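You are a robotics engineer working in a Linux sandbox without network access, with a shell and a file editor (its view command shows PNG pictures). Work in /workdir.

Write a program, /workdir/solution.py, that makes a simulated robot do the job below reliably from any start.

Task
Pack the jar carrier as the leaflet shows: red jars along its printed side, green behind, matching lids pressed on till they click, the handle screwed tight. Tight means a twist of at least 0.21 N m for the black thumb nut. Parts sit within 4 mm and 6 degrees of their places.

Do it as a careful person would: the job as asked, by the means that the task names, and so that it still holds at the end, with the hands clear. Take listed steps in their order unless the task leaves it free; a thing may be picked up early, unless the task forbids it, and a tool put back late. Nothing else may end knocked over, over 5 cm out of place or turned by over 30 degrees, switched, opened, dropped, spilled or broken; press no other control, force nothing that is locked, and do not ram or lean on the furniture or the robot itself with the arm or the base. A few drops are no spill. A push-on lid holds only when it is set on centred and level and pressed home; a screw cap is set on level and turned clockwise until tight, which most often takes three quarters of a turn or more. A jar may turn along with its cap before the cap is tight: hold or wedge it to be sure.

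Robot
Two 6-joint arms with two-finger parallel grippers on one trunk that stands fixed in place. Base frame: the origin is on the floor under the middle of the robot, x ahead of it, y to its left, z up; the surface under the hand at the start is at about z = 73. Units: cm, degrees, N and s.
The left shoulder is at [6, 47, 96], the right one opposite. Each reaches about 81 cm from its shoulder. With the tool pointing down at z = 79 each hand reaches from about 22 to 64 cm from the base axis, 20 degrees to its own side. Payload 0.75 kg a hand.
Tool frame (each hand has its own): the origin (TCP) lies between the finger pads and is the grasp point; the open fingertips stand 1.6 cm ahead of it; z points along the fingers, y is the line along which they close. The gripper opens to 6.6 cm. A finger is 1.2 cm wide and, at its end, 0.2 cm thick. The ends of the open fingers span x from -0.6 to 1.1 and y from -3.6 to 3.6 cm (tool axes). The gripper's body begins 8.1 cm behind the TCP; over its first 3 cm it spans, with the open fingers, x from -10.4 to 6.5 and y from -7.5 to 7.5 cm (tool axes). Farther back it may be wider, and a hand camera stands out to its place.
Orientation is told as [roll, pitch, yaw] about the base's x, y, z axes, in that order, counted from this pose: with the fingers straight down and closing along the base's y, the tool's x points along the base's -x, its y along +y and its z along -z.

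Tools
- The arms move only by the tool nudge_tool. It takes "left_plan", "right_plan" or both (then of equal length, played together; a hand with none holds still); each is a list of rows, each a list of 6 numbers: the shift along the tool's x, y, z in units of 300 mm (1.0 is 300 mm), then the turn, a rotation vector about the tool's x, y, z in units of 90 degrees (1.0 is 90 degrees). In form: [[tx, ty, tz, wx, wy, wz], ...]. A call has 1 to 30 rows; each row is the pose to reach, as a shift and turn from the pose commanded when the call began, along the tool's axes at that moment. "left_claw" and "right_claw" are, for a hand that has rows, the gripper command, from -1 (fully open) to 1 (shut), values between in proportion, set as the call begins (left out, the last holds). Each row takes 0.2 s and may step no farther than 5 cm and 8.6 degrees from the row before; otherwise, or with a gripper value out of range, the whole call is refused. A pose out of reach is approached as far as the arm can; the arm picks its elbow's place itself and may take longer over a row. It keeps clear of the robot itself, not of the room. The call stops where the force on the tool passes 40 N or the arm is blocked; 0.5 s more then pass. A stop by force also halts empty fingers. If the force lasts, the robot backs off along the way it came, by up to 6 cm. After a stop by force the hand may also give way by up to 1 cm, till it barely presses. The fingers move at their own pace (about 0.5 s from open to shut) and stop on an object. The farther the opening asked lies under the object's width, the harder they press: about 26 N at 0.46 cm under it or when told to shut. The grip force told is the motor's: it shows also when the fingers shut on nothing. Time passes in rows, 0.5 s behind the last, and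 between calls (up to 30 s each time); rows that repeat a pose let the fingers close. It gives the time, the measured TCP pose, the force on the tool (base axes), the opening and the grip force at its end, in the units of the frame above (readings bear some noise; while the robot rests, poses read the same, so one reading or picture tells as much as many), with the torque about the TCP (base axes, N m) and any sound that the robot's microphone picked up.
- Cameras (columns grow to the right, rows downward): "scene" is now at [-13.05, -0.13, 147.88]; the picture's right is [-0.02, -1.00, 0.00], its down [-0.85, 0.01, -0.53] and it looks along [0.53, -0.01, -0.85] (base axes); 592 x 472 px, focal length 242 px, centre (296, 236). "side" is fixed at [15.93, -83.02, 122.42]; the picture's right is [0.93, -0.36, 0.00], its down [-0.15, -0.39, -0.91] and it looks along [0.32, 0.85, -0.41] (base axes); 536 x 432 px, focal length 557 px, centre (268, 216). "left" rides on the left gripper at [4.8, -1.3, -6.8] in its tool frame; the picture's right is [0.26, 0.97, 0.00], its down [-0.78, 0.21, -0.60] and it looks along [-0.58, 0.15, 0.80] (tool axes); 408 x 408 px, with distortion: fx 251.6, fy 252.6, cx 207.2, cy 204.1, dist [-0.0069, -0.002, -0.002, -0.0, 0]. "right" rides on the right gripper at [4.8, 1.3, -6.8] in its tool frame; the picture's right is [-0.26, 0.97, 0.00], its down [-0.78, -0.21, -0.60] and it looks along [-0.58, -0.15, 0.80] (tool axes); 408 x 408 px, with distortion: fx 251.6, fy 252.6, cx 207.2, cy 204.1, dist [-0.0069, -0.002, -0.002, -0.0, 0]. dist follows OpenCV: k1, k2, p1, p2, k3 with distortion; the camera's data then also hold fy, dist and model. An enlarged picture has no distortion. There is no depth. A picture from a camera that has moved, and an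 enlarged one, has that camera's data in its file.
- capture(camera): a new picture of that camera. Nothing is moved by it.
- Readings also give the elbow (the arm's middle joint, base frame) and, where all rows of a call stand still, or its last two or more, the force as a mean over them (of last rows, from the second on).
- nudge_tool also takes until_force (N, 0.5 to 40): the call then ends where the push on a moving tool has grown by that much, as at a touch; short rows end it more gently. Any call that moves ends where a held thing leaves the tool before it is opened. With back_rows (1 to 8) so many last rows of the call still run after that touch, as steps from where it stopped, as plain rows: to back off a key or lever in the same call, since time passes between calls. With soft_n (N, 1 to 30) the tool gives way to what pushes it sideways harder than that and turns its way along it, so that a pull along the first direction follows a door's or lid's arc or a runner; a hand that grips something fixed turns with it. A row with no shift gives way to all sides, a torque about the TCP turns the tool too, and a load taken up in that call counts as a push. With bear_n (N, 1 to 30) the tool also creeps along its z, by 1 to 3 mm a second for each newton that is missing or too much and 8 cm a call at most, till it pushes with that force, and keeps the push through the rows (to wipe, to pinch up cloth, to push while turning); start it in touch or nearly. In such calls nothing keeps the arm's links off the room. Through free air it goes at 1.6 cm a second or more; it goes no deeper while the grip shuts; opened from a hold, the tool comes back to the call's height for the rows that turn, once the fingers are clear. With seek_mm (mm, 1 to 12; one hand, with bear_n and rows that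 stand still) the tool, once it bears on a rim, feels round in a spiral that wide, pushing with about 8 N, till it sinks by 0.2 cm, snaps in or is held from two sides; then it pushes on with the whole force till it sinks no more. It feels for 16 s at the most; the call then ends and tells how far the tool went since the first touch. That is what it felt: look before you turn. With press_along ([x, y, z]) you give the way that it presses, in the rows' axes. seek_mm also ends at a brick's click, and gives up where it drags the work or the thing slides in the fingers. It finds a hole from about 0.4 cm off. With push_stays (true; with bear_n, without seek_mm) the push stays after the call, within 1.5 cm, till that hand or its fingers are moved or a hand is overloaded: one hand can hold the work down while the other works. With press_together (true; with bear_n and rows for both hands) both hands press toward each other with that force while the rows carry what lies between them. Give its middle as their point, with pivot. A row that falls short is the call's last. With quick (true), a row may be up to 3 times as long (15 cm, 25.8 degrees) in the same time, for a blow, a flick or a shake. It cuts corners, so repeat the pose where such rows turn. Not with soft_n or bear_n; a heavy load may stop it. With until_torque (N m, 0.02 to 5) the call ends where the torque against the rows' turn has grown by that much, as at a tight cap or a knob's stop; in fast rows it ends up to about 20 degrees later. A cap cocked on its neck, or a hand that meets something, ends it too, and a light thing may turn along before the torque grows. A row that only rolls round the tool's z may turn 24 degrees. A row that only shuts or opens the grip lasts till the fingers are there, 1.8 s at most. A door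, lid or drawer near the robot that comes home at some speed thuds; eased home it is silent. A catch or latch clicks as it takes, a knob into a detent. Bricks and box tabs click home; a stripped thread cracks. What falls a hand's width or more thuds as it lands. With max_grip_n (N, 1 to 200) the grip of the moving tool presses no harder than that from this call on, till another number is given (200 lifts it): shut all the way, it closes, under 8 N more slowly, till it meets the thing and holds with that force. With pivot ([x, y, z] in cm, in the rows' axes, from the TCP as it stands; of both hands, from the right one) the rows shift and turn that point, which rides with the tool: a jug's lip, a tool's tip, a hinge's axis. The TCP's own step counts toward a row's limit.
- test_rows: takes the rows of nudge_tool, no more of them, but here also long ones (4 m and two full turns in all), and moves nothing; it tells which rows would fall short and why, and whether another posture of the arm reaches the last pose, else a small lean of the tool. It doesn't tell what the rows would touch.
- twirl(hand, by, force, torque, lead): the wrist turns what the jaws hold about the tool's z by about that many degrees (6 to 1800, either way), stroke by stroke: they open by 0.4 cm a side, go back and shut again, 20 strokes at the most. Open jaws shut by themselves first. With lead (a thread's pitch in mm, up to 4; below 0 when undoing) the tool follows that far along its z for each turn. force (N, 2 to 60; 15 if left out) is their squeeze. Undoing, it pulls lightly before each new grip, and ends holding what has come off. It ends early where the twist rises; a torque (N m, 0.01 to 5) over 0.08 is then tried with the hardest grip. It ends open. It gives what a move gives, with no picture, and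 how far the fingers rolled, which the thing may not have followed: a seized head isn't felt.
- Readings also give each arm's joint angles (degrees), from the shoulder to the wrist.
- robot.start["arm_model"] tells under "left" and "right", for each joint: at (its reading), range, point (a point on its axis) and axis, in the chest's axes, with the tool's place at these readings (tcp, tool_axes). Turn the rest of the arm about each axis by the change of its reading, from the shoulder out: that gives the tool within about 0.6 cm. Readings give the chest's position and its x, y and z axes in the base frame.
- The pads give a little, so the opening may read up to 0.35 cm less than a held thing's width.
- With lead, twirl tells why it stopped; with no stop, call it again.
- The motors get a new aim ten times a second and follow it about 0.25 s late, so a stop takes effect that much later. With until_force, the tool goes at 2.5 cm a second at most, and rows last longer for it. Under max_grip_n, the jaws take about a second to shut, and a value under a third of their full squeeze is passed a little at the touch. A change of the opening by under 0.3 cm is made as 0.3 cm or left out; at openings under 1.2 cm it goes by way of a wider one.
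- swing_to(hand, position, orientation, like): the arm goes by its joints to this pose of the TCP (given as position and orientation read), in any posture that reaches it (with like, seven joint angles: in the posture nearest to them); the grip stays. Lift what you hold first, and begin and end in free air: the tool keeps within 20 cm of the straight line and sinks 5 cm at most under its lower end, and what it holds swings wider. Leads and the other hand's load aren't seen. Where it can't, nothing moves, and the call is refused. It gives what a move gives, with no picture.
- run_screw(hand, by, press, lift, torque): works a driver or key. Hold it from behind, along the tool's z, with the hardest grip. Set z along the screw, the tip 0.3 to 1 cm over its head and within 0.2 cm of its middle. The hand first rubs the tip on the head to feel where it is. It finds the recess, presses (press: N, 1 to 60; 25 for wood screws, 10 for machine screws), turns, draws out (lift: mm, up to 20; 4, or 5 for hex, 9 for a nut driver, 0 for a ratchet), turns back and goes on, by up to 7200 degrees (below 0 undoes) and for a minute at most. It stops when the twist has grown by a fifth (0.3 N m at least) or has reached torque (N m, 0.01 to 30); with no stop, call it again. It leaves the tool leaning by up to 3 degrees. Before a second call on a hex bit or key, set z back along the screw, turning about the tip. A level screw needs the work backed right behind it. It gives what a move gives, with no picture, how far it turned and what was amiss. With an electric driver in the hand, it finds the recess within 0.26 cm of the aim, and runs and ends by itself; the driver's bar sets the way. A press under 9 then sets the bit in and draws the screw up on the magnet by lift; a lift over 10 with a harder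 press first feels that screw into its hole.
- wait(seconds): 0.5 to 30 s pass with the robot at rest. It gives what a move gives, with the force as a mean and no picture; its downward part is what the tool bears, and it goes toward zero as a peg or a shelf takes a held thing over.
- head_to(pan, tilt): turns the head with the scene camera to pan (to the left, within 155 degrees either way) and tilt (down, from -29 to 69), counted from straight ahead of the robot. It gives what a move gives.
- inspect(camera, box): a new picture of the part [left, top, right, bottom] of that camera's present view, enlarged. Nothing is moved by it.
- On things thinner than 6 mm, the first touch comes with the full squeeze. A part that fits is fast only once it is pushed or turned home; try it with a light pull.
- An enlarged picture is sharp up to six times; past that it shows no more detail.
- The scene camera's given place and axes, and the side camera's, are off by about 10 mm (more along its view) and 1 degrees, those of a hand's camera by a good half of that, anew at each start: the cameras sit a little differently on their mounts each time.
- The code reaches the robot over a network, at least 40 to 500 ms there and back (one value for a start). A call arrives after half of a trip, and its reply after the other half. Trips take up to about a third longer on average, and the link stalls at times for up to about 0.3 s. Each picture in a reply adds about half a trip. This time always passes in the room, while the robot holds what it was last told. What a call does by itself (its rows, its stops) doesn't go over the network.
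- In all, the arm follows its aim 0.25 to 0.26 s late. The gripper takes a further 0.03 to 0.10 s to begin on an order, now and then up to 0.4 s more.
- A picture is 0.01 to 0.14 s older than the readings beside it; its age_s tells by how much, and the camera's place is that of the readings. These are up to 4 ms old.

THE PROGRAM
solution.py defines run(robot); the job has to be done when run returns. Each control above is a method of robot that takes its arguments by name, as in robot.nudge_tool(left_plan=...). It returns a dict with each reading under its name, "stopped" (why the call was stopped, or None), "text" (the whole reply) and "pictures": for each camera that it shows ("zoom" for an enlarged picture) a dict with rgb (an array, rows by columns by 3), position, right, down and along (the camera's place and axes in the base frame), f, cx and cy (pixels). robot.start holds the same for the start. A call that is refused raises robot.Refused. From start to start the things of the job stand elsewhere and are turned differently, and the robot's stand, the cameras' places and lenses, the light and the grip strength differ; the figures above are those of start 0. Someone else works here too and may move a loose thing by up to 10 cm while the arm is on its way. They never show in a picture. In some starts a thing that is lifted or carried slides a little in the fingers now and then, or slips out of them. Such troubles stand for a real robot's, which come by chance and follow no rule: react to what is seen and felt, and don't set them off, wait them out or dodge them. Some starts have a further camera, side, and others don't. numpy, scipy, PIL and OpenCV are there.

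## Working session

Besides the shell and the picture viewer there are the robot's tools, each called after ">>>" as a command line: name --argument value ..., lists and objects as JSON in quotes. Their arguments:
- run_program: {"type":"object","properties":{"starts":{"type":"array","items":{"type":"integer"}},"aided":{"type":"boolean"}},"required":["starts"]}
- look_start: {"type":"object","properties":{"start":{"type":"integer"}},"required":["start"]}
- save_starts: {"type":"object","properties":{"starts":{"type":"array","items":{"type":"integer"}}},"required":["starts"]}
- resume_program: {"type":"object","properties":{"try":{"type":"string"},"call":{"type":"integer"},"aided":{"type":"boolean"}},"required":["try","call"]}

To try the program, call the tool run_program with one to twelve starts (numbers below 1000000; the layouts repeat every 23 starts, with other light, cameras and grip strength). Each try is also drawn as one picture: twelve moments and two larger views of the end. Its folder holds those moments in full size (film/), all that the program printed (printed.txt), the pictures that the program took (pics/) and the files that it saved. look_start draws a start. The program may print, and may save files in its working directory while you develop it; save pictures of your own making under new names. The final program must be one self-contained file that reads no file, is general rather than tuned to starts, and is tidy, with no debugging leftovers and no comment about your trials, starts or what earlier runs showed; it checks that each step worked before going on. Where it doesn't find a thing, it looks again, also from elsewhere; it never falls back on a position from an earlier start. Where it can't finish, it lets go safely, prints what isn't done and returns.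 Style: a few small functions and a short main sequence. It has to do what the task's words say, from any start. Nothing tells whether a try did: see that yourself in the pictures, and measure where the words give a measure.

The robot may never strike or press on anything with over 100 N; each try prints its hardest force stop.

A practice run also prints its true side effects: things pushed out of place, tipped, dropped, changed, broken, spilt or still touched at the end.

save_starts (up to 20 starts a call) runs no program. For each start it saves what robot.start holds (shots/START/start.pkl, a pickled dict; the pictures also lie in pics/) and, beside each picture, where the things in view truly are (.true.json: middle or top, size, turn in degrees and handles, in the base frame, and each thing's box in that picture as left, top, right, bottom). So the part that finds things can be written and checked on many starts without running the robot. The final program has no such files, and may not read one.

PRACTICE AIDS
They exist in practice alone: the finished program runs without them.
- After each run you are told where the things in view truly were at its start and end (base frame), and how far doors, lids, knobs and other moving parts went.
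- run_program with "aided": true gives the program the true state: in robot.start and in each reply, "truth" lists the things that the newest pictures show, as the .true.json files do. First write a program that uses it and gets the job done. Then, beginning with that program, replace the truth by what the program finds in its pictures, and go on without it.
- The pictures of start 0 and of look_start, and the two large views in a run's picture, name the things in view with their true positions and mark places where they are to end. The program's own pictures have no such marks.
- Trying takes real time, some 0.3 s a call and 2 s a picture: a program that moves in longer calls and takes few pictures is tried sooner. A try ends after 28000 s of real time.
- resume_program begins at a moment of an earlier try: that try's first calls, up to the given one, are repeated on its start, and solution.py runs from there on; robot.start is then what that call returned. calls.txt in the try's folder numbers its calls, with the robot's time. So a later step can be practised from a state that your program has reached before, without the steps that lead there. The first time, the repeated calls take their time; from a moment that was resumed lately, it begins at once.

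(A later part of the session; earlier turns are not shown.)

```bash
cd /workdir; cat src/g_job.py
```

```text
# ---------------------------------------------------------------- the job

HALVES, WHOLE = ((30, 76, -4, 44), (30, 76, -44, 4)), (30, 76, -44, 44)
LOOKOUTS = [(hand, pinch(x, y * side, TABLE + 20, -10 * side, 0)) for x, y in ((48, 24), (40, 12)) for hand, side in SIDE.items()]
ENTRIES = {"long divider": POST_TOP - FLOOR, "short divider": WALL_TOP - FLOOR, "jar": WALL_TOP - FLOOR,
           "lid": 1.2, "handle": STUD_TOP - POST_TOP, "nut": STUD_TOP - HANDLE_TOP}
UPSETS = ("jar", "handle")
THREAD, PITCH, NUT_GRASP = 0.8, 0.125, 2.2
TIGHT, WRIST_FRICTION = 0.21, 0.09
ON_STUD = spread((0.04, 0.04, 0.08), (0.3, 0.3, 0))


def aim_for(step):
    """The share of the allowed error that is aimed for. A jar is centred once more by its lid."""
    return {"lid": 0.55, "short divider": 0.6}.get(step.kind, 0.8)


class Packer:
    def __init__(self, robot):
        self.robot, self.world = robot, World(robot.start)
        self.planner = Planner(self.world)
        self.arms = {name: Arm(robot, hand) for name, hand in self.world.hands.items()}
        self.homes, self.dropped = {}, []

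    # ---- looking

    def scene_view(self, area):
        corners = box_corners(area[:2], area[2:], (TABLE, TABLE + 9))
        pixels = self.overview.project(corners).clip(0, self.overview.free.shape[::-1])
        box = [int(value) for value in (*pixels.min(0), *pixels.max(0))]
        view = View(self.robot.inspect(camera="scene", box=box)["pictures"]["zoom"], self.world.scene)
        self.world.mask_robot(view)
        return view

    def hand_view(self, arm):
        view = arm.hand.view(self.robot.capture(camera=arm.name)["pictures"][arm.name])
        self.world.mask_robot(view)
        return view

    def table_views(self):
        return [self.scene_view(area) for area in HALVES], self.scene_view(WHOLE)

    def first_look(self):
        self.robot.head_to(pan=0, tilt=48)
        for arm in self.arms.values():
            arm.swing_to_park()
        picture = self.robot.capture(camera="scene")["pictures"]["scene"]
        self.world.scene.put(camera_pose(picture), SCENE_DOUBT)
        self.overview = View(picture, self.world.scene)
        halves, whole = self.table_views()
        self.world.level_camera(halves)
        self.world.find_leaflet(whole)
        self.world.survey(halves, whole)
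        for arm in self.arms.values():
            view = arm.hand.view(self.robot.capture(camera=arm.name)["pictures"][arm.name])
            arm.hand.calibrate_mount([view, View(self.robot.start["pictures"][arm.name], arm.hand.camera)])
            self.world.mask_robot(view)
            self.world.track([view], [])
        self.world.map_ground(whole)
        self.world.find_front(whole)
        self.search()

    def search(self, upset=()):
        """Looks with the hands' cameras for whatever the head's does not show."""
        for hand, pose in LOOKOUTS:
            if self.world.lacking():
                self.travel(self.arms[hand], pose, 6.6)
                view = self.hand_view(self.arms[hand])
                self.world.track([view], [])
                self.world.survey([view], view, upset)

    def look(self, arm, things, scene=False):
        """Fits the belief to the hand's picture, and to one from the head if asked. Gives the supports."""
        for thing in things:
            thing.loosen()
        support = {}
        if scene:
            x, y = arm.pose[:2, 3]
            support = self.world.track([self.scene_view((x - 14, x + 14, y - 17, y + 17))], things)
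        doubtful = [thing for thing in things if support.get(thing, 0) < 0.8 and (thing.shape.round or not thing.holder)]
        for thing, value in self.world.track([self.hand_view(arm)], doubtful).items():
            support[thing] = max(value, support.get(thing, 0))
        return support

    def find_things(self, step):
        """Checks where everything is, and searches for what is gone, from the head and then from the hands."""
        world = self.world
        halves, whole = self.table_views()
        world.review(halves)
        world.survey(halves, whole, UPSETS)
        for thing in (thing for thing in self.dropped if thing.lost):
            world.retrieve(halves, thing, [self.homes[thing], self.seat_of(step)])
        self.dropped = [thing for thing in self.dropped if thing.lost]
        world.map_ground(whole)
        self.search(UPSETS)

    # ---- moving an arm about

    def travel(self, arm, pose, opening=None):
        self.park(self.arms[OTHER[arm.name]])
        self.go(arm, pose, opening)

    def go(self, arm, pose, opening=None):
        width = max(arm.hand.width, opening or 0)
        arm.move(*self.planner.route(arm.name, arm.pose, pose, width, arm.load, 2.5 if arm.load else 4.0), opening=opening)

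    def park(self, arm):
        try:
            if not arm.parked:
                self.go(arm, tool_at(*PARKS[arm.name]))
                arm.parked = True
        except Trouble:
            if arm.pose[2, 3] < TABLE + 18:
                raise
        if arm.adrift or not arm.parked:
            arm.swing_to_park()

    def hover(self, arm, target, things, tolerance, lever=3.0, scene=False):
        """Brings the tool onto the pose that `target` gives, as exactly as the pictures tell."""
        for _ in range(4):
            arm.lower(target())
            self.look(arm, things, scene)
            if arm.miss(target(), lever) < tolerance:
                break
            if arm.miss(target(), lever) > 1.6:
                raise Trouble(f"the {things[0]} has shifted")

    # ---- taking and letting go

    def approach(self, arm, thing, plan):
        """Brings the open fingers round a thing."""
        grasp = inv(thing.pose) @ plan.source @ plan.grasp.tool
        clear = (TABLE + WALL_TOP if thing.kind == "carrier" else thing.top) - (thing.pose @ grasp)[2, 3] + TIP
        before = thing.pose

        def target(height):
            return within_reach(arm.name, shift(0, 0, height) @ thing.pose @ grasp)

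        towering = max((jar.top - thing.top for jar in self.world.known("jar") if norm((jar.pose - before)[:2, 3]) < 9), default=0)
        self.travel(arm, target(clear + 2.0 + max(0, towering)), min(6.6, plan.grasp.width + 1.4))
        rack = [thing.parent] if getattr(thing.parent, "kind", "") == "rack" else []
        support = [value for other, value in self.look(arm, rack + [thing], scene=True).items() if thing in other.chain()]
        if max(support, default=0) < 0.55 or norm((thing.pose - before)[:3, 3]) > 1.2:
            raise Trouble(f"the {thing} is not where it was")
        self.hover(arm, lambda: target(clear + 0.4), [thing], 0.18)
        arm.lower(target(0), free=False)
        if arm.pose[2, 3] - target(0)[2, 3] > 1.0:
            raise Trouble(f"the fingers did not get round the {thing}")
        return grasp

    def pick(self, arm, thing, plan):
        grasp = self.approach(arm, thing, plan)
        x, _, z, _, pitch, _ = untwist(inv(arm.pose) @ thing.pose @ grasp)
        arm.grip(0)
        if not arm.holds(thing.kind):
            raise Trouble(f"the fingers did not close on the {thing}")
        self.homes[thing] = thing.parent, thing.pose
        thing.hold(arm.hand, twist((x, 0, z, 0, pitch, 0)) @ inv(plan.grasp.tool))
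        arm.load = thing

    def withdraw(self, arm, top):
        """Opens the fingers a little and draws them up, to above that height."""
        arm.load = None
        arm.grip(min(6.6, arm.hand.width + 1.0))
        arm.through(shift(0, 0, np.clip(top + TIP + 1.5 - arm.pose[2, 3], 1, 5.5)) @ arm.pose, step=0.8)

    def release(self, arm, parent, level):
        thing = arm.load
        thing.set_down(parent, level)
        self.withdraw(arm, thing.top)
        beside = self.world.known("short divider") if thing.packed and thing.kind in ("jar", "lid") else []
        if self.look(arm, [thing] + beside, scene=True).get(thing, 1) < 0.5:
            if "divider" in thing.kind:
                self.give_up_on(thing)
            raise Trouble(f"the {thing} did not stay where it was put")

    def give_up_on(self, thing):
        thing.lost, thing.holder = True, None
        self.dropped.append(thing)

    # ---- putting things down

    def tool_for(self, arm, goal, height=0.0):
        """The tool's pose that puts the load so high over the goal."""
        return within_reach(arm.name, shift(0, 0, height) @ goal @ inv(arm.load.local))

    def stance(self, arm, goal):
        """The goal, turned the way round in which the load is best put there as it is held now."""
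        cost, pose = self.planner.as_held(arm.load, goal)
        if cost >= NEVER:
            raise Trouble(f"the {arm.load} can't be put down as it is held")
        return pose

    def sink(self, arm, pose, tolerance, forces=(4, 8)):
        """Pushes harder and harder till the tool is about down at the pose. Tells how far above it stays."""
        last = 0
        for force in forces:
            if arm.pose[2, 3] - pose[2, 3] < tolerance:
                break
            arm.press(pose, force, last)
            last = force
        return arm.pose[2, 3] - pose[2, 3]

    def bring(self, arm, base, place):
        """Holds the load over its place on the base, or on the table. Gives that place, turned as the load is to go in."""
        thing = arm.load
        for _ in range(3):
            held, origin = thing.local, base.pose if base else np.eye(4)
            goal = self.stance(arm, origin @ place)
            self.travel(arm, self.tool_for(arm, goal, ENTRIES[thing.kind] + 2.5 if base else 2.0))
            if self.look(arm, [thing, base] if base else [thing], scene=True).get(base, 1) < 0.5:
                raise Trouble(f"the {base} is not where it was")
            if norm(untwist(inv(held) @ thing.local) * (1, 1, 1, 8, 8, 0)) < (0.5 if base else 1.0):
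                break
        return inv(origin) @ goal

    def put_on_table(self, arm, goal):
        pose = self.tool_for(arm, self.bring(arm, None, goal))
        arm.lower(pose, free=False)
        if self.sink(arm, pose, 0.05, (3,)) > 0.7:
            raise Trouble(f"the {arm.load} met something on the table")
        self.release(arm, None, TABLE)

    def tip_in(self, arm, place, rim):
        """Brings a divider past a rim one end after the other, each held off from its side."""
        thing, carrier = arm.load, self.world.carrier
        slant = np.degrees(0.62 / thing.shape.radius)

        def target(along, height, angle):
            return self.tool_for(arm, carrier.pose @ place @ shift(0, along, rim + height) @ turn("x", angle))

        self.hover(arm, lambda: target(0.35, 1.15, slant), [thing, carrier], 0.18, 6.0, scene=True)
        arm.through(target(0.4, 0, slant), target(-0.45, -0.1, slant), target(-0.45, -0.8, 0), step=0.3, free=False)
        self.sink(arm, target(-0.45, -0.8, 0), 0.4)
        self.look(arm, [thing], scene=True)
        if apply(inv(carrier.pose @ place) @ thing.pose, thing.shape.corners[::2])[:, 2].max() > rim - 0.15:
            raise Trouble(f"the {thing} caught on a rim")

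    def seat(self, arm, base, place):
        pose = self.tool_for(arm, base.pose @ place)
        arm.through(pose, step=0.4, free=False)
        if self.sink(arm, pose, 0.05, (3, 6, 10)) > 0.4:
            raise Trouble(f"the {arm.load} did not go home")
        arm.press(arm.pose, 1.5, 1.5)

    def centre(self, arm, place):
        """Shifts the load where it stands till it is at its place, aiming off by what the arm falls short."""
        thing, carrier, aim = arm.load, self.world.carrier, np.zeros(2)
        for _ in range(4):
            self.look(arm, [thing])
            goal = min(stances(thing.kind, carrier.pose @ place), key=lambda pose: norm(pose - thing.pose))
            if arm.miss(self.tool_for(arm, goal), 0 if thing.shape.round else 5) < (0.13 if thing.kind == "lid" else 0.2):
                break
            pose = self.tool_for(arm, shift(*aim) @ goal)
            arm.through(shift(0, 0, 0.3) @ pose, pose, step=0.2, free=False)
            aim = (aim + 0.7 * (goal - thing.pose)[:2, 3]).clip(-0.3, 0.3)
            if thing.kind == "lid":
                jar = self.occupant("jar", shift(0, 0, -LID_SEAT) @ place)
                jar.put(standing(*thing.pose[:2, 3], 0, jar.pose[2, 3]), jar.play(), carrier)

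    def fit_divider(self, arm, base, place):
        for rim in (POST_TOP, WALL_TOP) if arm.load.kind == "long divider" else (WALL_TOP,):
            self.tip_in(arm, place, rim - FLOOR)
        self.seat(arm, base, place)

    def fit_jar(self, arm, base, place):
        self.hover(arm, lambda: self.tool_for(arm, base.pose @ place, ENTRIES["jar"] + 0.5), [arm.load, base], 0.2)
        self.seat(arm, base, place)

    def fit_lid(self, arm, jar, place):
        self.hover(arm, lambda: self.tool_for(arm, jar.pose @ place, ENTRIES["lid"] + 0.5), [arm.load, jar], 0.15)
        pose, last, arm.heard = self.tool_for(arm, jar.pose @ place), 0, ""
        arm.through(shift(0, 0, 0.6) @ pose, step=0.3, free=False)
        for force in (5, 16, 21, 26, 32):
            arm.press(pose, force, last)
            last = force
            if arm.heard:
                break
        arm.press(arm.pose, 1.0, last)
        if not arm.heard:
            raise Trouble(f"the {arm.load} did not click")

    def threaded(self, arm, place):
        """How far the studs stand in the held handle's holes, by what the pictures show."""
        self.look(arm, [arm.load, self.world.carrier], scene=True)
        holes = apply(inv(self.world.carrier.pose) @ arm.load.pose, [(0, y, 0) for y in (-STUD_Y, STUD_Y)])
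        return STUD_TOP - holes[:, 2]

    def fit_handle(self, arm, base, place):
        def target(height):
            return self.tool_for(arm, base.pose @ place, ENTRIES["handle"] + height)

        self.hover(arm, lambda: target(0.6), [arm.load, base], 0.12, STUD_Y, scene=True)
        arm.lower(target(0), free=False)
        for radius in (0, 0.3, 0.55):
            if radius:
                arm.rub(target(0), 5, radius)
            arm.press(target(0), 6, 5 if radius else 0)
            if self.threaded(arm, place).min() > 0.25:
                return self.seat(arm, base, place)
        raise Trouble("the handle did not find the studs")

    def fit_nut(self, arm, base, place):
        """Slides a nut down its stud to where the thread begins."""
        def target(height):
            return self.tool_for(arm, base.pose @ place, height)

        self.hover(arm, lambda: target(ENTRIES["nut"] + 0.6), [arm.load, base], 0.12, scene=True)
        arm.lower(target(ENTRIES["nut"] - 0.3), free=False)
        for radius in (0, 0.35):
            if radius:
                arm.rub(target(ENTRIES["nut"]), 4, radius)
            arm.through(target(THREAD - 0.1), step=0.25, free=False)
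            if self.sink(arm, target(THREAD), 0.15, (4,)) < 0.35:
                return arm.press(arm.pose, 1.5, 1.5)
        raise Trouble("the nut did not find its stud")
< truncated lines 318-332 >
..., 3]), ON_STUD, carrier)
            self.hover(arm, lambda: self.over_nut(arm, nut, step, twisted), [carrier], 0.22)
            arm.grip(0)
            if not arm.holds("nut"):
                raise Trouble("the fingers did not close on the nut")
            height, start = (nut.pose - carrier.pose @ step.place)[2, 3], arm.hand.angles[5]
            if height > THREAD - 0.2:
                arm.press(arm.pose, 3)
            nut.twist = arm.screw(23 if height > 0.24 else 7) - WRIST_FRICTION
            nut.base = shift(0, 0, -min(height, PITCH * (arm.hand.angles[5] - start) / 360)) @ nut.base
            if nut.twist > TIGHT:
                break
            arm.grip(WIDTHS["nut"] + 1.0)
        self.withdraw(arm, nut.top)
        arm.roll(-arm.hand.angles[5])
        self.look(arm, [nut, carrier], scene=True)

    def insert(self, arm, step):
        """Fits the load at the step's place, with a fresh start if it catches."""
        thing, base = arm.load, self.seat_of(step)[0]
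        fit = getattr(self, "fit_" + thing.kind.split()[-1])
        for attempts_left in (2, 1, 0):
            place = self.bring(arm, base, shift(0, 0, LID_SEAT) if thing.kind == "lid" else step.place)
            try:
                return fit(arm, base, place)
            except Trouble as trouble:
                if not attempts_left or not arm.holds(thing.kind):
                    raise
                print(f"Trying again: {trouble}")
            if not thing.shape.round:
                self.present(arm)

    def present(self, arm):
        """Shows the side of a long load to the head's camera, to learn how it hangs in the fingers."""
        self.travel(arm, self.tool_for(arm, self.homes[arm.load][1], 8.0))
        arm.load.fade(1.0, arm.load.play())
        self.look(arm, [arm.load], scene=True)

    # ---- making room and reach

    def set_aside(self, thing, plan):
        if plan.cost >= NEVER:
            raise Trouble(f"there is no room for the {thing}")
        self.pick(self.arms[plan.hand], thing, plan)
        self.put_on_table(self.arms[plan.hand], plan.goal)

    def own_hand(self, thing, carrier):
        """The hand that will pack a loose thing when the carrier has that pose."""
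        if thing.kind != "nut":
            return next(step.hand for step in STEPS if step.kind == thing.kind)
        others = [nut.pose[1, 3] for nut in self.world.known("nut") if nut is not thing]
        stud = apply(carrier, (0, STUD_Y if thing.pose[1, 3] > max(others, default=0) else -STUD_Y, 0))
        return "left" if stud[1] > 0 else "right"

    def pass_on(self, thing, hand):
        """Brings a thing within that hand's reach, if it is not and there is a spot for it."""
        if not self.planner.reaches(thing, hand) and (plan := self.planner.via_table(thing, None, hand)).cost < 18:
            self.set_aside(thing, plan)

    def clear_way(self, pose, blockers):
        """Takes these things out of the carrier's way to a pose. The nuts go to their hands first, while there is room."""
        reserved = [(self.world.carrier.shape, way) for way in self.planner.slide([pose])[0]]
        nuts = [nut for nut in self.world.known("nut") if not nut.packed]
        hands = {thing: self.own_hand(thing, pose) for thing in nuts + blockers}
        for thing, hand in hands.items():
            before = thing.pose[:2, 3]
            self.pass_on(thing, hand)
            if thing in blockers or norm(thing.pose[:2, 3] - before) > 2:
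                plans = (self.planner.via_table(thing, None, name, reserved) for name in (hand, OTHER[hand]))
                self.set_aside(thing, next((plan for plan in plans if plan.cost < 30), NO_PLAN))

    def draw_carrier(self, steps, insist=False):
        """Slides the carrier to where these steps are better reached, after clearing its way."""
        carrier, planner = self.world.carrier, self.planner
        now = NEVER if insist else planner.strain(carrier.pose[None], steps)[0]
        for cost, pose, blockers in itertools.islice(planner.work_poses(steps), 40):
            if cost > now - 2:
                break
            with supposing(carrier, carrier.pose, blockers):
                movable = planner.direct(carrier, pose).cost < NEVER
            with supposing(carrier, pose, blockers):
                ready = movable and self.next_move(steps[0])[0].cost < 16
            if ready:
                self.clear_way(pose, blockers)
                return self.pull(pose)

    def pull(self, pose):
        carrier = self.world.carrier
        plan = self.planner.direct(carrier, pose)
        arm = self.arms[plan.hand]
        self.approach(arm, carrier, plan)
        arm.grip(0)
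        grasp = inv(carrier.pose) @ arm.pose
        arm.move(sweep(arm.name, arm.pose, pose @ grasp, 0.5), free=False)
        moved = arm.pose @ inv(grasp)
        carrier.slid_to(standing(*moved[:2, 3], yaw_of(moved)), 0.5, 2)
        self.withdraw(arm, arm.pose[2, 3] + 1)
        if self.look(arm, [carrier], scene=True).get(carrier, 0) < 0.5:
            raise Trouble("the carrier did not follow")

    def drag(self, thing):
        plan = self.planner.drag_plan(thing)
        if plan.cost >= NEVER:
            raise Trouble(f"the {thing} is out of reach")
        arm = self.arms[plan.hand]
        self.approach(arm, thing, plan)
        arm.press(plan.source @ plan.grasp.tool, 5)
        arm.draw(plan.goal @ plan.grasp.tool, 5)
        thing.slid_to(plan.goal @ inv(thing.rest), 0.8, 4)
        arm.through(shift(0, 0, 3) @ arm.pose)
        if self.look(arm, [thing], scene=True).get(thing, 0) < 0.6:
            raise Trouble(f"the {thing} did not follow")

    def stand_up(self, thing, needed):
        """Makes one move toward setting a toppled thing upright. If it is needed now, a jar in its way is moved."""
        if thing.kind == "handle":
            return self.drag(thing)
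        plan = self.planner.righting(thing)
        others = [jar for jar in self.world.known("jar") if not jar.packed and not toppled(jar.pose)]
        if plan.cost < NEVER:
            self.set_aside(thing, plan)
        elif needed and others:
            nearest = min(others, key=lambda jar: norm((jar.pose - thing.pose @ shift(0, 0, JAR_TOP / 2))[:2, 3]))
            self.set_aside(nearest, self.planner.via_table(nearest, None, "left"))

    # ---- the steps

    def occupant(self, kind, place):
        """The thing of a kind that is at a place in the carrier, if one is."""
        goal = self.world.carrier.pose @ place
        return next((thing for thing in self.world.known(kind) if norm((thing.pose - goal)[:3, 3]) < 2.2), None)

    def seat_of(self, step):
        """What a step's thing rests on, and its pose there."""
        jar = step.kind == "lid" and self.occupant("jar", shift(0, 0, -LID_SEAT) @ step.place)
        return (jar, jar.pose @ shift(0, 0, LID_SEAT)) if jar else (self.world.carrier, self.world.carrier.pose @ step.place)

    def loose(self, step):
        placed = [self.occupant(other.kind, other.place) for other in STEPS if other.kind == step.kind]
        things = [t for t in self.world.known(step.kind) if t.colour == step.colour and not (t.packed and t in placed)]
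        things = [thing for thing in things if not toppled(thing.pose)]
        return [thing for thing in things if self.planner.in_carrier(thing.pose)] or things

    def fault(self, step):
        """How far the step's thing is from its place, as a share of what is allowed. The walls hold a divider's ends."""
        thing = self.world.known("carrier") and self.occupant(step.kind, step.place)
        if not thing or not thing.packed or step.kind == "nut" and thing.twist < TIGHT:
            return np.inf
        offset = inv(self.world.carrier.pose @ step.place) @ thing.pose
        yaw = 0 if thing.shape.round else (yaw_of(offset) + 90) % 180 - 90
        free = [0, 2] if "divider" in step.kind else [0, 1, 2]
        return max(norm(offset[free, 3]) / 0.4, np.hypot(tilt_of(offset), yaw) / 6)

    def next_move(self, step):
        return self.planner.onward(self.loose(step), self.world.carrier.pose @ step.place, step.hand)

    def fetch(self, steps):
        """Picks up a thing for the first step, by way of the table if no one grasp serves both ends."""
        for _ in range(5):
            plan, thing, via_table = self.next_move(steps[0])
            if thing is None:
                raise Trouble(f"no loose {steps[0]} is to be seen")
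            if plan.cost > 14 and thing.kind == "lid" and self.planner.grip_cost(thing, thing.pose) > 5:
                self.drag(thing)
            elif plan.cost > 30:
                self.draw_carrier(steps, insist=True)
            elif via_table:
                self.set_aside(thing, plan)
            else:
                self.pick(self.arms[plan.hand], thing, plan)
                return self.arms[plan.hand]
        raise Trouble(f"the {thing} can't be brought to its place")

    def place(self, steps):
        """Brings a thing to the first step's place."""
        step = steps[0]
        arm = self.fetch(steps)
        arm.load.packed = False
        self.insert(arm, step)
        arm.load.packed = True
        self.settle(arm, step)

    def adjust(self, thing, step, detour=None):
        """Shifts a thing that sits at its place to the middle of it."""
        plan = self.planner.direct(thing, thing.pose)
        if plan.cost >= NEVER:
            raise Trouble(f"the {thing} sits badly and is out of reach")
        self.pick(self.arms[plan.hand], thing, plan)
        if detour is not None:
            self.centre(self.arms[plan.hand], detour @ step.place)
        self.settle(self.arms[plan.hand], step)

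    def straighten(self, divider, step):
        """Pushes a skewed short divider straight with the front jar that it leans toward."""
        x, y = (inv(self.world.carrier.pose) @ divider.pose)[:2, 1]
        side = -np.sign(x * y)
        cell = np.array([-CELL_X, step.place[1, 3] + side * CELL_X])
        pushers = [other for other in STEPS if norm(other.place[:2, 3] - cell) < 1 and self.fault(other) < 2]
        if not pushers:
            return self.adjust(divider, step)
        self.adjust(self.occupant(pushers[-1].kind, pushers[-1].place), pushers[-1], shift(0, -0.55 * side))

    def settle(self, arm, step):
        base, pose = self.seat_of(step)
        if step.kind in ("short divider", "jar", "lid"):
            self.centre(arm, step.place)
        self.release(arm, base, arm.load.pose[2, 3] if step.kind == "nut" else pose[2, 3])

    def pack(self, steps):
        """Does what the first step still needs."""
        step = steps[0]
        thing = self.occupant(step.kind, step.place)
        if thing and "divider" in step.kind and self.fault(step) > 1.5 and self.fault(STEPS[3]) > 2:
            thing.packed = False
        if not thing or not thing.packed:
            self.place(steps)
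        elif step.kind == "short divider":
            self.straighten(thing, step)
        elif step.kind != "nut":
            self.adjust(thing, step)
        if step.kind == "nut" and self.occupant("nut", step.place):
            self.tighten(self.occupant("nut", step.place), step)

    def put_back(self, arm):
        """Puts a thing that could not be packed back where it was taken."""
        parent, pose = self.homes[arm.load]
        if parent is None:
            return self.put_on_table(arm, pose)
        place = inv(parent.pose) @ pose
        if parent.kind == "rack":
            place = min((slot for _, slot in RACKED), key=lambda slot: norm(slot - place))
        place = self.bring(arm, parent, place)
        self.hover(arm, lambda: self.tool_for(arm, parent.pose @ place, 1.5), [arm.load, parent], 0.15, 6.0, scene=True)
        self.seat(arm, parent, place)
        self.release(arm, parent, (parent.pose @ place)[2, 3])

    def put_anywhere(self, arm):
        for spot in self.planner.free_spots(arm.load, arm.name, arm.name, []):
            if self.planner.as_held(arm.load, spot)[0] < 20:
                return self.put_on_table(arm, spot)

    def clear_hands(self):
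        """Empties both hands and parks them."""
        for arm in self.arms.values():
            for put in (self.put_back, self.put_anywhere):
                if arm.load and arm.holds(arm.load.kind) and not arm.load.packed:
                    with contextlib.suppress(Trouble):
                        put(arm)
            if arm.load:
                self.give_up_on(arm.load)
            if arm.load or arm.reading("grasp_force") > 3:
                self.withdraw(arm, arm.pose[2, 3])
            self.park(arm)

    def recover(self, step):
        self.clear_hands()
        self.find_things(step)
        for thing in 3 * self.world.known():
            if toppled(thing.pose):
                self.stand_up(thing, thing.kind == step.kind and thing.colour == step.colour and not self.loose(step))

    def achieve(self, number):
        """Works at a step till the pictures show it done. It asks for less margin with every attempt."""
        step, stopped = STEPS[number], False
        for allowed in np.linspace(aim_for(step), 1.0, 7):
            try:
                if stopped:
                    self.recover(step)
                    if self.fault(step) < allowed:
                        return
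                if (number in (0, 1, 3) or stopped) and self.fault(step) > 2.5:
                    self.draw_carrier(STEPS[number:])
                self.pack(STEPS[number:])
                stopped = self.fault(step) > 2
                if self.fault(step) < allowed:
                    return
            except Trouble as trouble:
                stopped = True
                print(f"Looking again: {trouble}")
        if self.fault(step) > 2:
            raise Trouble(f"the {step} could not be packed")

    def inspect(self, numbers):
        """Looks at the carrier with the hands out of the way. Gives those of the steps that are not done."""
        self.clear_hands()
        x, y = self.world.carrier.pose[:2, 3]
        packed = [thing for thing in self.world.known() if thing.packed]
        for thing in packed:
            thing.loosen()
        self.world.track([self.scene_view((x - 10, x + 16, y - 16, y + 16))], packed)
        return [number for number in numbers if self.fault(STEPS[number]) > aim_for(STEPS[number]) + 0.1]


def run(robot):
    packer = Packer(robot)
    try:
        packer.first_look()
        for stage in STAGES:
            for number in stage:
                packer.achieve(number)
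            for number in packer.inspect(sorted({*SHORTS, *stage})):
                packer.achieve(number)
        packer.clear_hands()
    except Trouble as trouble:
        print(f"Giving up: {trouble}")
        with contextlib.suppress(Trouble):
            packer.clear_hands()
    undone = [str(step) for step in STEPS if packer.fault(step) > 1]
    print("Not done: " + ", ".join(undone) if undone else "The carrier is packed.")
```

```bash
cd /workdir; sed -n 312,336p src/g_job.py; cat src/e_planning.py
```

```text
            if radius:
                arm.rub(target(ENTRIES["nut"]), 4, radius)
            arm.through(target(THREAD - 0.1), step=0.25, free=False)
            if self.sink(arm, target(THREAD), 0.15, (4,)) < 0.35:
                return arm.press(arm.pose, 1.5, 1.5)
        raise Trouble("the nut did not find its stud")

    def over_nut(self, arm, nut, step, twisted, height=0.0):
        """The upright tool on the stud's axis, so high over its grip on the nut and so far turned from the arm."""
        tool = standing(*(self.world.carrier.pose @ step.place)[:2, 3], 0, nut.pose[2, 3] + NUT_GRASP + height)
        return tool @ turn("z", heading_of(arm.name, tool @ DOWN)[0] + twisted) @ DOWN

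    def tighten(self, nut, step):
        """Turns a nut that sits on its stud, stroke by stroke, till it is tight."""
        carrier = self.world.carrier
        arm = min(self.arms.values(), key=lambda arm: norm(nut.pose[:3, 3] - shoulder(arm.name)))
        self.travel(arm, self.over_nut(arm, nut, step, 0, 2.5), WIDTHS["nut"] + 1.0)
        for _ in range(12):
            arm.roll(-WRIST_TURN - arm.hand.angles[5])
            twisted = heading_of(arm.name, arm.pose)[1]
            nut.put(raised(carrier.pose @ step.place, nut.pose[2, 3]), ON_STUD, carrier)
            self.hover(arm, lambda: self.over_nut(arm, nut, step, twisted), [carrier], 0.22)
            arm.grip(0)
            if not arm.holds("nut"):
                raise Trouble("the fingers did not close on the nut")

# ---------------------------------------------------------------- planning

REACH, NEAR, NEVER = 59.6, 2.0, 1e3
LOW_ELBOW = UPPER_ARM * turn("z", 10.3)[:2, 0]
WIDTHS = {"jar": 5.0, "lid": 5.2, "nut": 2.94, "handle": 2.2, "long divider": 0.5, "short divider": 0.5}
LIFTS = {"carrier": 3.0, "long divider": 12.0, "short divider": 5.5, "jar": 6.0, "lid": 3.0, "handle": 4.5, "nut": 3.0}
LEAN_GAINS = {"long divider": 4.7, "short divider": 6.0, "jar": 9.0, "lid": 8.0, "handle": 6.0, "nut": 0.0}
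CRAMPED_GAINS = {"jar": -0.5, "lid": 4.0}
LEANS = (0, 8, 15, 21, 27, 33, 38, 43, 48)
SIDE_LEANS = (42, 48, 54, 65, 78, 90, 105, 120, 132)
Grasp = namedtuple("Grasp", "tool width cost")
Plan = namedtuple("Plan", "cost hand grasp source goal")
NO_PLAN = Plan(NEVER, None, None, None, None)


def best(plans):
    return min(plans, key=lambda plan: plan.cost, default=NO_PLAN)


class Step(namedtuple("Step", "kind colour place hand")):
    """A thing's place in the carrier, and the hand that usually brings it."""

    def __str__(self):
        return f"{self.colour} {self.kind}".strip()


STEPS = ([Step("long divider", "", shift(0, 0, FLOOR), "right")]
         + [Step("short divider", "", standing(0, y, 90, FLOOR), "right") for y in (CELL_X, -CELL_X)]
         + [Step(kind, colour, shift(x, y, z), hand)
            for kind, z, hand in (("jar", FLOOR, "left"), ("lid", FLOOR + LID_SEAT, "right"))
            for colour, x in (("green", CELL_X), ("red", -CELL_X)) for y in (-CELL_Y, 0, CELL_Y)]
         + [Step("handle", "", shift(0, 0, POST_TOP), "left")]
         + [Step("nut", "", shift(0, STUD_Y * side, HANDLE_TOP), hand) for hand, side in SIDE.items()])
SHORTS = (1, 2)
STAGES = (range(0, 3), range(3, 9), range(9, 15), range(15, 16), range(16, 18))


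def pinch(x, y, low, heading, lean):
    """The tool's pose with its fingertips about (x, y), reaching down to `low`, and leaning toward the heading."""
    height = low + 0.6 * np.cos(np.radians(lean)) + 0.48 * abs(np.sin(np.radians(lean)))
    return standing(x, y, heading, height) @ turn("y", -lean) @ DOWN @ shift(-PAD_X, 0, 0.6 - TIP)


@functools.cache
def grasps(kind, style=""):
    """The ways to hold a thing, in its own frame. The style may ask for an "upright" tool, for one to "drag"
    a lid or the toppled handle with, or for one that comes from the "side" of a jar."""
    rest = SHAPES[kind].on_side if (kind, style) == ("handle", "drag") else np.eye(4)
    if style == "side":
        return [Grasp(pinch(0.4 * way, 0, 3.6, 0, way * lean), WIDTHS[kind], 0) for way in (-1, 1) for lean in SIDE_LEANS]
    if toppled(rest):
        spots = [(0.8, y, 2.35, heading, 6.6, 0.1 * abs(y)) for y in (-6, -3, 0, 3) for heading in (0, 180)]
        spots += [(0.8 + x, y, 2.35, heading, 6.6, 1.5) for x in (-3.4, 3.4) for y in (-4, 0, 4) for heading in (-90, 90)]
    elif style == "drag":
        spots = [(-1.0, y, SHAPES[kind].height, 0, 6.6, 0) for y in (-4.2, 4.2)]
    elif kind == "carrier":
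        spots = [(-6.75, y, 2.7, heading, 0.8, 0.1 * abs(y)) for y in (-7, -5, -2, 0, 2, 5, 7) for heading in (-90, 90)]
        spots += [(x, y, 2.7, 0, 1.8, 1.5) for x in (-5.2, -4) for y in (-STUD_Y, STUD_Y)]
        spots += [(0, y, 8.0, heading, 2.2, 2.5) for y in (-STUD_Y, STUD_Y) for heading in (-90, 90)]
    elif SHAPES[kind].round:
        lows = {"jar": (4.0, 4.4), "lid": (0.25,), "nut": (0.55,)}[kind]
        spots = [(-PAD_X * (kind == "nut"), 0, low, 0, WIDTHS[kind], 2.0 * (low - lows[0])) for low in lows]
    else:
        offsets = {"handle": range(-4, 3), "long divider": range(-3, 4), "short divider": (-4.5, -3.7, -3, -2, -1.2)}
        spots = [(0, y, 0.25 if kind == "handle" else 1.8, 90, WIDTHS[kind], 0.08 * y * y) for y in offsets[kind]]
    return [Grasp(inv(rest) @ pinch(x, y, low, heading, lean), width, cost + lean / 25 + (lean / 35) ** 4)
            for x, y, low, heading, width, cost in spots for lean in ((0,) if style == "upright" else LEANS)]


def stances(kind, pose):
    """The poses in which a thing looks just the same."""
    step = 360 if kind == "carrier" else 15 if SHAPES[kind].round else 180
    return np.array([pose @ turn("z", angle) for angle in range(0, 360, step)])


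@functools.cache
def gripper_points(hand, width):
    """Points on the gripper, and the room that each of them needs."""
    hulls = gripper_hulls(hand, width)
    fingers = np.vstack([np.vstack([corners, skin(corners, 0.45)]) for corners in hulls[:2]])
    body = np.vstack([np.vstack([corners, skin(corners, 1.1)]) for corners in hulls[2:]])
    return np.vstack([fingers, body]), np.r_[np.full(len(fingers), 0.08), np.full(len(body), 0.4)]


def gaps_to(bodies, points, needs=0.0):
    """For each body and each row of points, the least gap between them, up to NEAR."""
    gaps, needs = np.full((len(bodies), len(points)), NEAR), np.broadcast_to(needs, points.shape[:2])
    rows, columns = np.nonzero(points[..., 2] < TABLE + STUD_TOP + 2 * NEAR)
    points, needs = points[rows, columns], needs[rows, columns]
    for gap, (shape, pose) in zip(gaps, bodies):
        corners = apply(pose, shape.corners)
        low, high = corners.min(0) - NEAR - 0.4, corners.max(0) + NEAR + 0.4
        near = np.flatnonzero(points[:, 2] < high[2])
        near = near[(np.abs(2 * points[near] - low - high) < high - low)[:, :2].all(1)]
        local, measure = apply(inv(pose), points[near]), Solid.distances if toppled(pose) else Solid.gaps
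        np.minimum.at(gap, rows[near], np.min([measure(solid, local) for solid in shape.solids], 0).clip(0) - needs[near])
    return gaps


@functools.cache
def gripper_solids(hand, width):
    return [Solid(corners) for corners in gripper_hulls(hand, width)]


def gripper_gaps(bodies, hand, width, tools):
    """For each body and each tool pose, the room to spare between the two. The studs are too thin to be
    met by the gripper's points, so they are tested against its solids."""
    points, needs = gripper_points(hand, round(width, 1))
    gaps = gaps_to(bodies, apply(tools, points), needs)
    for gap, (shape, pose) in zip(gaps, bodies):
        if shape is SHAPES["carrier"]:
            studs = apply(inv(tools) @ pose, STUD_AXES)
            for solid in gripper_solids(hand, round(width, 1)):
                np.minimum(gap, solid.distances(studs).min(1) - STUD_RADIUS - 0.3, out=gap)
    return gaps


@contextlib.contextmanager
def supposing(thing, pose, gone=()):
    """For a while, the thing is believed to have this pose and the others to be gone."""
    base = thing.base
    thing.base = thing.local @ inv(thing.pose) @ pose @ inv(thing.local) @ base
    for other in gone:
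        other.lost = True
    try:
        yield
    finally:
        thing.base = base
        for other in gone:
            other.lost = False


def heading_of(hand, tool):
    """The direction of the arm, and how far the gripper is turned from it."""
    wrist = wrist_reach(hand, tool)
    arm = np.degrees(np.arctan2(wrist[..., 1], wrist[..., 0]))
    return arm, (np.degrees(np.arctan2(-tool[..., 0, 1], tool[..., 1, 1])) - arm + 180) % 360 - 180


def overreach(hand, tool):
    """How far the wrist lies beyond its reach, measured level. The elbow can't sink as low as the shoulder."""
    wrist = wrist_reach(hand, tool)
    stretched = np.sqrt((REACH ** 2 - wrist[..., 2] ** 2).clip(0))
    bent = LOW_ELBOW[0] + np.sqrt((FOREARM ** 2 - (wrist[..., 2] - LOW_ELBOW[1]).clip(None, 0) ** 2).clip(0))
    return norm(wrist[..., :2], axis=-1) - np.minimum(stretched, bent)


def within_reach(hand, tool):
    """The same pose, drawn level toward the shoulder if it is out of reach."""
    outward = wrist_reach(hand, tool)[:2]
    return shift(*(-max(0.0, overreach(hand, tool)) * outward / norm(outward))) @ tool


def eased(hand, tool):
    """The same pose, stood up about the TCP as far as it takes to keep the wrist from locking."""
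    x, y, _ = wrist_reach(hand, tool)
    tips = twists_from(np.radians(np.arange(0, 40, 2))[:, None] * (0, 0, 0, -y, x, 0) / np.hypot(x, y))
    tools = frame(tool[:3, 3]) @ tips @ frame(rotation=tool[:3, :3])
    return tools[wrist_ease(hand, tools).clip(None, -2).argmax()]


def raised(pose, z):
    return shift(0, 0, z - pose[2, 3]) @ pose


def sweep(hand, start, end, step):
    """Poses after `start` up to `end`, about `step` cm apart, with the wrist on a straight line."""
    headings = [sum(heading_of(hand, pose)) for pose in (start, end)]
    first, last = (turn("z", -heading) @ frame(rotation=pose[:3, :3]) for heading, pose in zip(headings, (start, end)))
    bend = untwist(inv(first) @ last)
    count = int(max(norm(end[:3, 3] - start[:3, 3]) / step, abs(headings[1] - headings[0]) / (2.2 * step),
                    np.degrees(norm(bend)) / (2 * step))) + 1
    poses = []
    for share in np.arange(1, count + 1) / count:
        wrist = shoulder(hand) + (1 - share) * wrist_reach(hand, start) + share * wrist_reach(hand, end)
        heading = (1 - share) * headings[0] + share * headings[1]
        poses.append(frame(wrist) @ turn("z", heading) @ first @ twist(share * bend) @ shift(0, 0, WRIST))
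    return poses


class Planner:
    """Chooses grasps, paths and places from what the world is believed to be."""

    def __init__(self, world):
        self.world = world

    def costs(self, hand, tools, widths, bodies, lift, slack):
        """How awkward each tool pose is, if it is to be left straight upward by `lift`."""
        beyond = np.maximum(overreach(hand, tools), overreach(hand, shift(0, 0, lift) @ tools))
        twisted, ease = np.abs(heading_of(hand, tools)[1]), wrist_ease(hand, tools)
        askew = np.abs(tools[:, 2, 1])
        costs = ramp(beyond, -3.1, 0) ** 2 + (twisted / 110) ** 2 + 2 * ramp(-ease, -10, 0) + 12 * askew ** 2
        costs[(beyond > slack) | (twisted > 140) | (ease < -15 * slack) | (askew > 0.55) | (tools[:, 2, 2] > -0.5)] = NEVER
        for width in set(widths[costs < NEVER]):
            rows = np.flatnonzero((costs < NEVER) & (widths == width))
            points, needs = gripper_points(hand, round(width, 1))
            points = apply(tools[rows], points)
            height = points[..., 2] - TABLE
            gaps = np.vstack([gripper_gaps(bodies, hand, width, tools[rows]),
                              (height[:, needs > 0.1].min(1) - 0.5).clip(None, NEAR)])
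            foreign = (1.5 - self.world.ground_at(points)).clip(0, 4) * ramp(-height, -22, -6) * (self.world.inboard(points) > 2)
            costs[rows] += np.where(gaps < -slack, NEVER, 0.8 / (gaps.clip(0) + 0.15) - 0.8 / (NEAR + 0.15)).sum(0)
            costs[rows] += foreign.max(1) + 3 * (2.5 - self.world.before_leaflet(points).min(1)).clip(0, 4)
        return costs

    def stance_costs(self, hand, thing, pose, options, room, slack=0.0):
        """For each grasp, the cost of the best stance of the thing at this pose, and that stance."""
        poses = stances(thing.kind, pose)
        tools = np.vstack([poses @ grasp.tool for grasp in options])
        widths = np.repeat([min(6.6, grasp.width + room) for grasp in options], len(poses))
        with supposing(thing, pose):
            bodies = self.world.bodies(thing if thing.shape.round else None)
        lift = LIFTS[thing.kind] if self.in_carrier(pose) else min(3.0, LIFTS[thing.kind])
        costs = self.costs(hand, tools, widths, bodies, lift, slack).reshape(len(options), -1)
        return costs.min(1), poses[costs.argmin(1)]

    def as_held(self, thing, goal):
        """The cost of the best stance at the goal for a thing that a hand holds, and that stance."""
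        grasp = Grasp(inv(thing.local), thing.holder.width + 0.15, 0)
        (cost,), (pose,) = self.stance_costs(thing.holder.name, thing, goal, [grasp], 0.8, slack=0.3)
        return cost, pose

    def in_carrier(self, pose):
        return (np.abs(apply(inv(self.world.carrier.pose), pose[:3, 3])[:2]) < (7.15, 11.45)).all()

    def ends(self, thing, pose, room, style=""):
        return {hand: self.stance_costs(hand, thing, pose, grasps(thing.kind, style), room) for hand in SIDE}

    def join(self, thing, sources, goals, style=""):
        """The best plan between a source and a goal, both as `ends` gives them."""
        options = grasps(thing.kind, style)
        return best(Plan(grasp.cost + sources[hand][0][k] + goals[hand][0][k], hand, grasp, sources[hand][1][k],
                         goals[hand][1][k]) for hand in sources for k, grasp in enumerate(options))

    def direct(self, thing, goal):
        style = "upright" if thing.kind == "nut" and self.in_carrier(goal) else ""
        return self.join(thing, self.ends(thing, thing.pose, 1.4, style), self.ends(thing, goal, 0.8, style), style)

    def grip_cost(self, thing, pose):
        return min(costs.min() for costs, _ in self.ends(thing, pose, 1.4).values())

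    def drag_plan(self, thing):
        """The best plan to draw a fingertip along on a thing, which brings a lid nearer and rolls the handle off its edge."""
        if toppled(thing.pose):
            goals = [thing.pose @ shift(0, 0, way) for way in (-2.6, 2.6)]
        else:
            goals = [shift(*offset) @ thing.pose for radius in (3, 5) for offset in ring(radius, 0, 12)[:, :3]]
        plans, sources = [], self.ends(thing, thing.pose, 0, "drag")
        for goal in goals:
            after = goal @ inv(thing.rest)
            plan = self.join(thing, sources, self.ends(thing, goal, 0, "drag"), "drag")
            plans.append(plan._replace(cost=plan.cost + 2 * self.grip_cost(thing, after) + self.crowding(thing, after)))
        return best(plans)

    def crowding(self, thing, pose):
        """What it costs that a thing at this pose comes near to others or to the end of the bare table."""
        points = apply(pose, thing.shape.skin)
        gap = gaps_to(self.world.bodies(thing), points[None]).min()
        return 8 * ramp(-gap, -1.2, 0) + NEVER * (gap < 0.1) + np.clip(2 - self.world.ground_at(points), 0, 4).mean()

    def righting(self, jar):
        """The best plan to stand a toppled jar up, or else to lay it down where that can be done."""
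        plans, sources = [], self.ends(jar, jar.pose, 1.4, "side")
        hand = min(SIDE, key=lambda name: sources[name][0].min())
        for spot in self.free_spots(jar, hand, hand, [], 8):
            upright = self.ends(jar, spot, 1.4, "side")
            plans.append(self.join(jar, sources, upright, "side"))
            for pose in spot @ twists(0, 0, 0, 0, 0, range(0, 360, 45)) @ shift(-JAR_TOP / 2) @ jar.rest:
                lying = self.ends(jar, pose, 1.4, "side")
                plan, rest = self.join(jar, sources, lying, "side"), self.join(jar, lying, upright, "side")
                plans.append(plan._replace(cost=plan.cost + rest.cost + self.crowding(jar, pose) + 5))
        return best(plans)

    def free_spots(self, thing, first, then, reserved, count=12):
        """Roomy spots on the bare table to which one hand can bring a thing for another, the best first."""
        spots = GROUND.reshape(-1, 3)
        spots = spots[np.abs(spots[:, 1]) < 40]
        spots = spots[np.minimum(self.world.ground_at(spots), self.world.inboard(spots) + 1) > thing.shape.radius + 1.5]
        discs = (np.vstack([ring(radius, 0.5, 12)[:, :3], (0, 0, 0.5)]) for radius in thing.shape.radius + np.array([0, 2]))
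        near, far = (gaps_to(self.world.bodies(thing) + reserved, spots[:, None] + disc) for disc in discs)
        easy = {first: max(56, norm(thing.pose[:2, 3] - shoulder(first)[:2]) - 3), OTHER[first]: 56, then: 56}
        beyond = {hand: norm(spots[:, :2] - shoulder(hand)[:2], axis=1) - easy[hand] for hand in SIDE}
        costs = (NEVER * (near.min(0) < 0.8) + (2 * NEAR - near - far).sum(0) + 0.04 * norm(spots - thing.pose[:3, 3], axis=1)
                 + sum(0.05 * beyond[hand].clip(0) ** 2 if hand in (first, then) else 0.2 * (8 - beyond[hand]).clip(0) for hand in SIDE))
        chosen = []
        while len(chosen) < count and costs.min() < NEVER:
            chosen.append(spots[costs.argmin()])
            costs[norm(spots - chosen[-1], axis=1) < 3.5] = NEVER
        return [frame(spot) for spot in chosen]

    def via_table(self, thing, goal, hand, reserved=()):
        """The best plan to set a thing down where that hand can take it on, to `goal` if one is given."""
        style, plans = "upright" * (thing.kind == "nut"), []
        sources = self.ends(thing, thing.pose, 1.4)
        goals = None if goal is None else self.ends(thing, goal, 0.8, style)
        first = min(SIDE, key=lambda name: sources[name][0].min() - 6 * (name == hand))
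        for spot in self.free_spots(thing, first, hand, list(reserved)):
            there = self.ends(thing, spot, 1.4)
            plan = self.join(thing, {first: sources[first]}, there)
            onward = self.ends(thing, spot, 1.4, style) if style else there
            rest = onward[hand][0].min() if goal is None else self.join(thing, onward, goals, style).cost
            plans.append(plan._replace(cost=plan.cost + rest))
        return best(plans)

    def reaches(self, thing, hand):
        return self.ends(thing, thing.pose, 1.4)[hand][0].min() < 6

    def onward(self, things, goal, hand):
        """The best next move of one of the things toward a goal, as (plan, thing, whether it ends on the table)."""
        moves = [(self.direct(thing, goal), thing, False) for thing in things]
        if things and "divider" not in things[0].kind and min(plan.cost for plan, _, _ in moves) > 7:
            goals = self.ends(things[0], goal, 0.8, "upright" * (things[0].kind == "nut"))
            hand = min(SIDE, key=lambda name: goals[name][0].min() - 3 * (name == hand))
            thing = min(things, key=lambda thing: norm(thing.pose[:3, 3] - shoulder(hand)))
            if goals[hand][0].min() < NEVER:
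                plan = self.via_table(thing, goal, hand)
                if plan.cost > 30 and not self.reaches(thing, hand):
                    plan = self.via_table(thing, None, hand)
                moves.append((plan, thing, True))
        return min(moves, key=lambda move: move[0].cost + 2 * move[2], default=(NO_PLAN, None, False))

    def strain(self, poses, steps):
        """Roughly how hard these steps are to reach, for each pose of the carrier."""
        total = 0.0
        for step in steps:
            places, height = apply(poses, step.place[None, :3, 3])[:, 0], step.place[2, 3] + LIFTS[step.kind] + 22
            handover = 6.0 if step.kind == "jar" else 2.0
            upright, costs = np.sqrt(REACH ** 2 - (TABLE + height - shoulder("left")[2]) ** 2), []
            for hand, side in SIDE.items():
                behind_stud = step.place[0, 3] > 0 and step.place[1, 3] * side > CELL_X
                gain = (CRAMPED_GAINS if behind_stud else LEAN_GAINS)[step.kind]
                short = norm(places[:, :2] - shoulder(hand)[:2], axis=1) - upright - gain
                costs.append(ramp(short, -3, 0) ** 2 + 8 * ramp(short, -0.8, 0.2) + short.clip(0) + handover * (hand != step.hand))
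            total += np.min(costs, 0)
        return total

    def slide(self, poses):
        """The carrier's poses on its way to each of these."""
        start, shares = self.world.carrier.pose, np.linspace(0.15, 1, 8)
        return np.array([[start @ twist(share * untwist(inv(start) @ pose)) for share in shares] for pose in poses])

    def work_poses(self, steps):
        """Poses for the carrier as (cost, pose, things in the way), the best first."""
        carrier = self.world.carrier
        rim = carrier.shape.solids[0].edges[:, :3]
        rim = rim[rim[:, 2] > FLOOR - 0.01][::3]
        poses = twists(np.arange(40, 53), np.arange(-8, 22), TABLE, 0, 0, yaw_of(carrier.pose) + np.arange(-12, 13, 4))
        fixed = [(thing.shape, thing.pose) for thing in self.world.known("rack")]
        poses = poses[(self.world.inboard(apply(poses, rim)).min(1) > 0.5) & (gaps_to(fixed, apply(poses, rim)).min(0) > 0.5)]
        poses = poses[np.argsort(self.strain(poses, steps))[:1200]]
        loose = [thing for thing in self.world.known() if carrier not in thing.chain()]
        gaps = gaps_to([(t.shape, t.pose) for t in loose], apply(self.slide(poses), rim).reshape(len(poses), -1, 3))
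        gaps += (1.0 - gaps_to([(t.shape, t.pose) for t in loose], apply(carrier.pose, rim)[None])).clip(0, 0.6)
        prices = np.array([[{"nut": 1.0, "lid": 2.0, "jar": 2.5, "handle": 8.0}.get(thing.kind, NEVER)] for thing in loose])
        moves = np.array([untwist(inv(carrier.pose) @ pose) for pose in poses])
        costs = (self.strain(poses, steps) + np.where(gaps < 0.9, prices, 0.5 * (NEAR - gaps.clip(None, NEAR))).sum(0)
                 + 0.1 * norm(moves[:, :3], axis=1) + 6 * np.abs(moves[:, 5]))
        while costs.min() < NEVER:
            k = costs.argmin()
            yield costs[k], poses[k], [thing for thing, gap in zip(loose, gaps[:, k]) if gap < 0.9]
            costs[norm((moves - moves[k]) * (1, 1, 0, 0, 0, 12), axis=1) < 2.5] = NEVER

    def crossing(self, hand, start, end, step, points):
        """Poses from one to the other, bowed toward the robot as far as it takes to keep these points off the leaflet."""
        poses = np.array(sweep(hand, start, end, step))
        bow = np.sin(np.linspace(0, np.pi, len(poses) + 1)[1:]).clip(0) ** 0.7
        gaps = self.world.before_leaflet(apply(np.r_[[start], poses], points)).min(1)
        lack = (min(3.5, gaps[0], gaps[-1]) - gaps[1:]) / np.maximum(bow, 0.3)
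        return [eased(hand, shift(-np.clip(lack.max(), 0, 15) * share) @ pose) for share, pose in zip(bow, poses[:-1])] + [end]

    def route(self, hand, start, end, width, load=None, step=3.0):
        """Legs of poses from `start` up, across and down to `end`, as low as is safe."""
        bodies, points = self.world.bodies(load), gripper_points(hand, round(width, 1))[0]
        carried = apply(load.local, load.shape.skin) if load else points[:1]
        points, lowest = np.vstack([points, carried]), min(start[2, 3], end[2, 3])
        for z in np.r_[np.arange(lowest, TABLE + 26, 1.5), TABLE + 26]:
            first, last = (within_reach(hand, raised(pose, max(z, pose[2, 3]))) for pose in (start, end))
            across = np.array([first] + self.crossing(hand, first, last, 1.5, points))
            away = norm(across[:, None, :2, 3] - [start[:2, 3], end[:2, 3]], axis=2).min(1)
            across[:, 2, 3] -= (0.5 if load else 2.5) * ramp(away, 1, 7)
            swept = apply(across, points)
            room = np.vstack([gripper_gaps(bodies, hand, width, across), gaps_to(bodies, apply(across, carried)),
                              swept[..., 2].min(1) - TABLE]).min(0)
            foreign = (self.world.ground_at(swept) < 0) & (swept[..., 2] < TABLE + 12) & (self.world.inboard(swept) > 2)
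            if (room >= 0.9 + 0.9 * ramp(away, 0, 6)).all() and not foreign[away > 6].any():
                break
        legs = (sweep(hand, start, first, step), self.crossing(hand, first, last, step, points), sweep(hand, last, end, step))
        return [leg for leg, origin in zip(legs, (start, first, last)) if norm(leg[-1] - origin) > 0.05]
```

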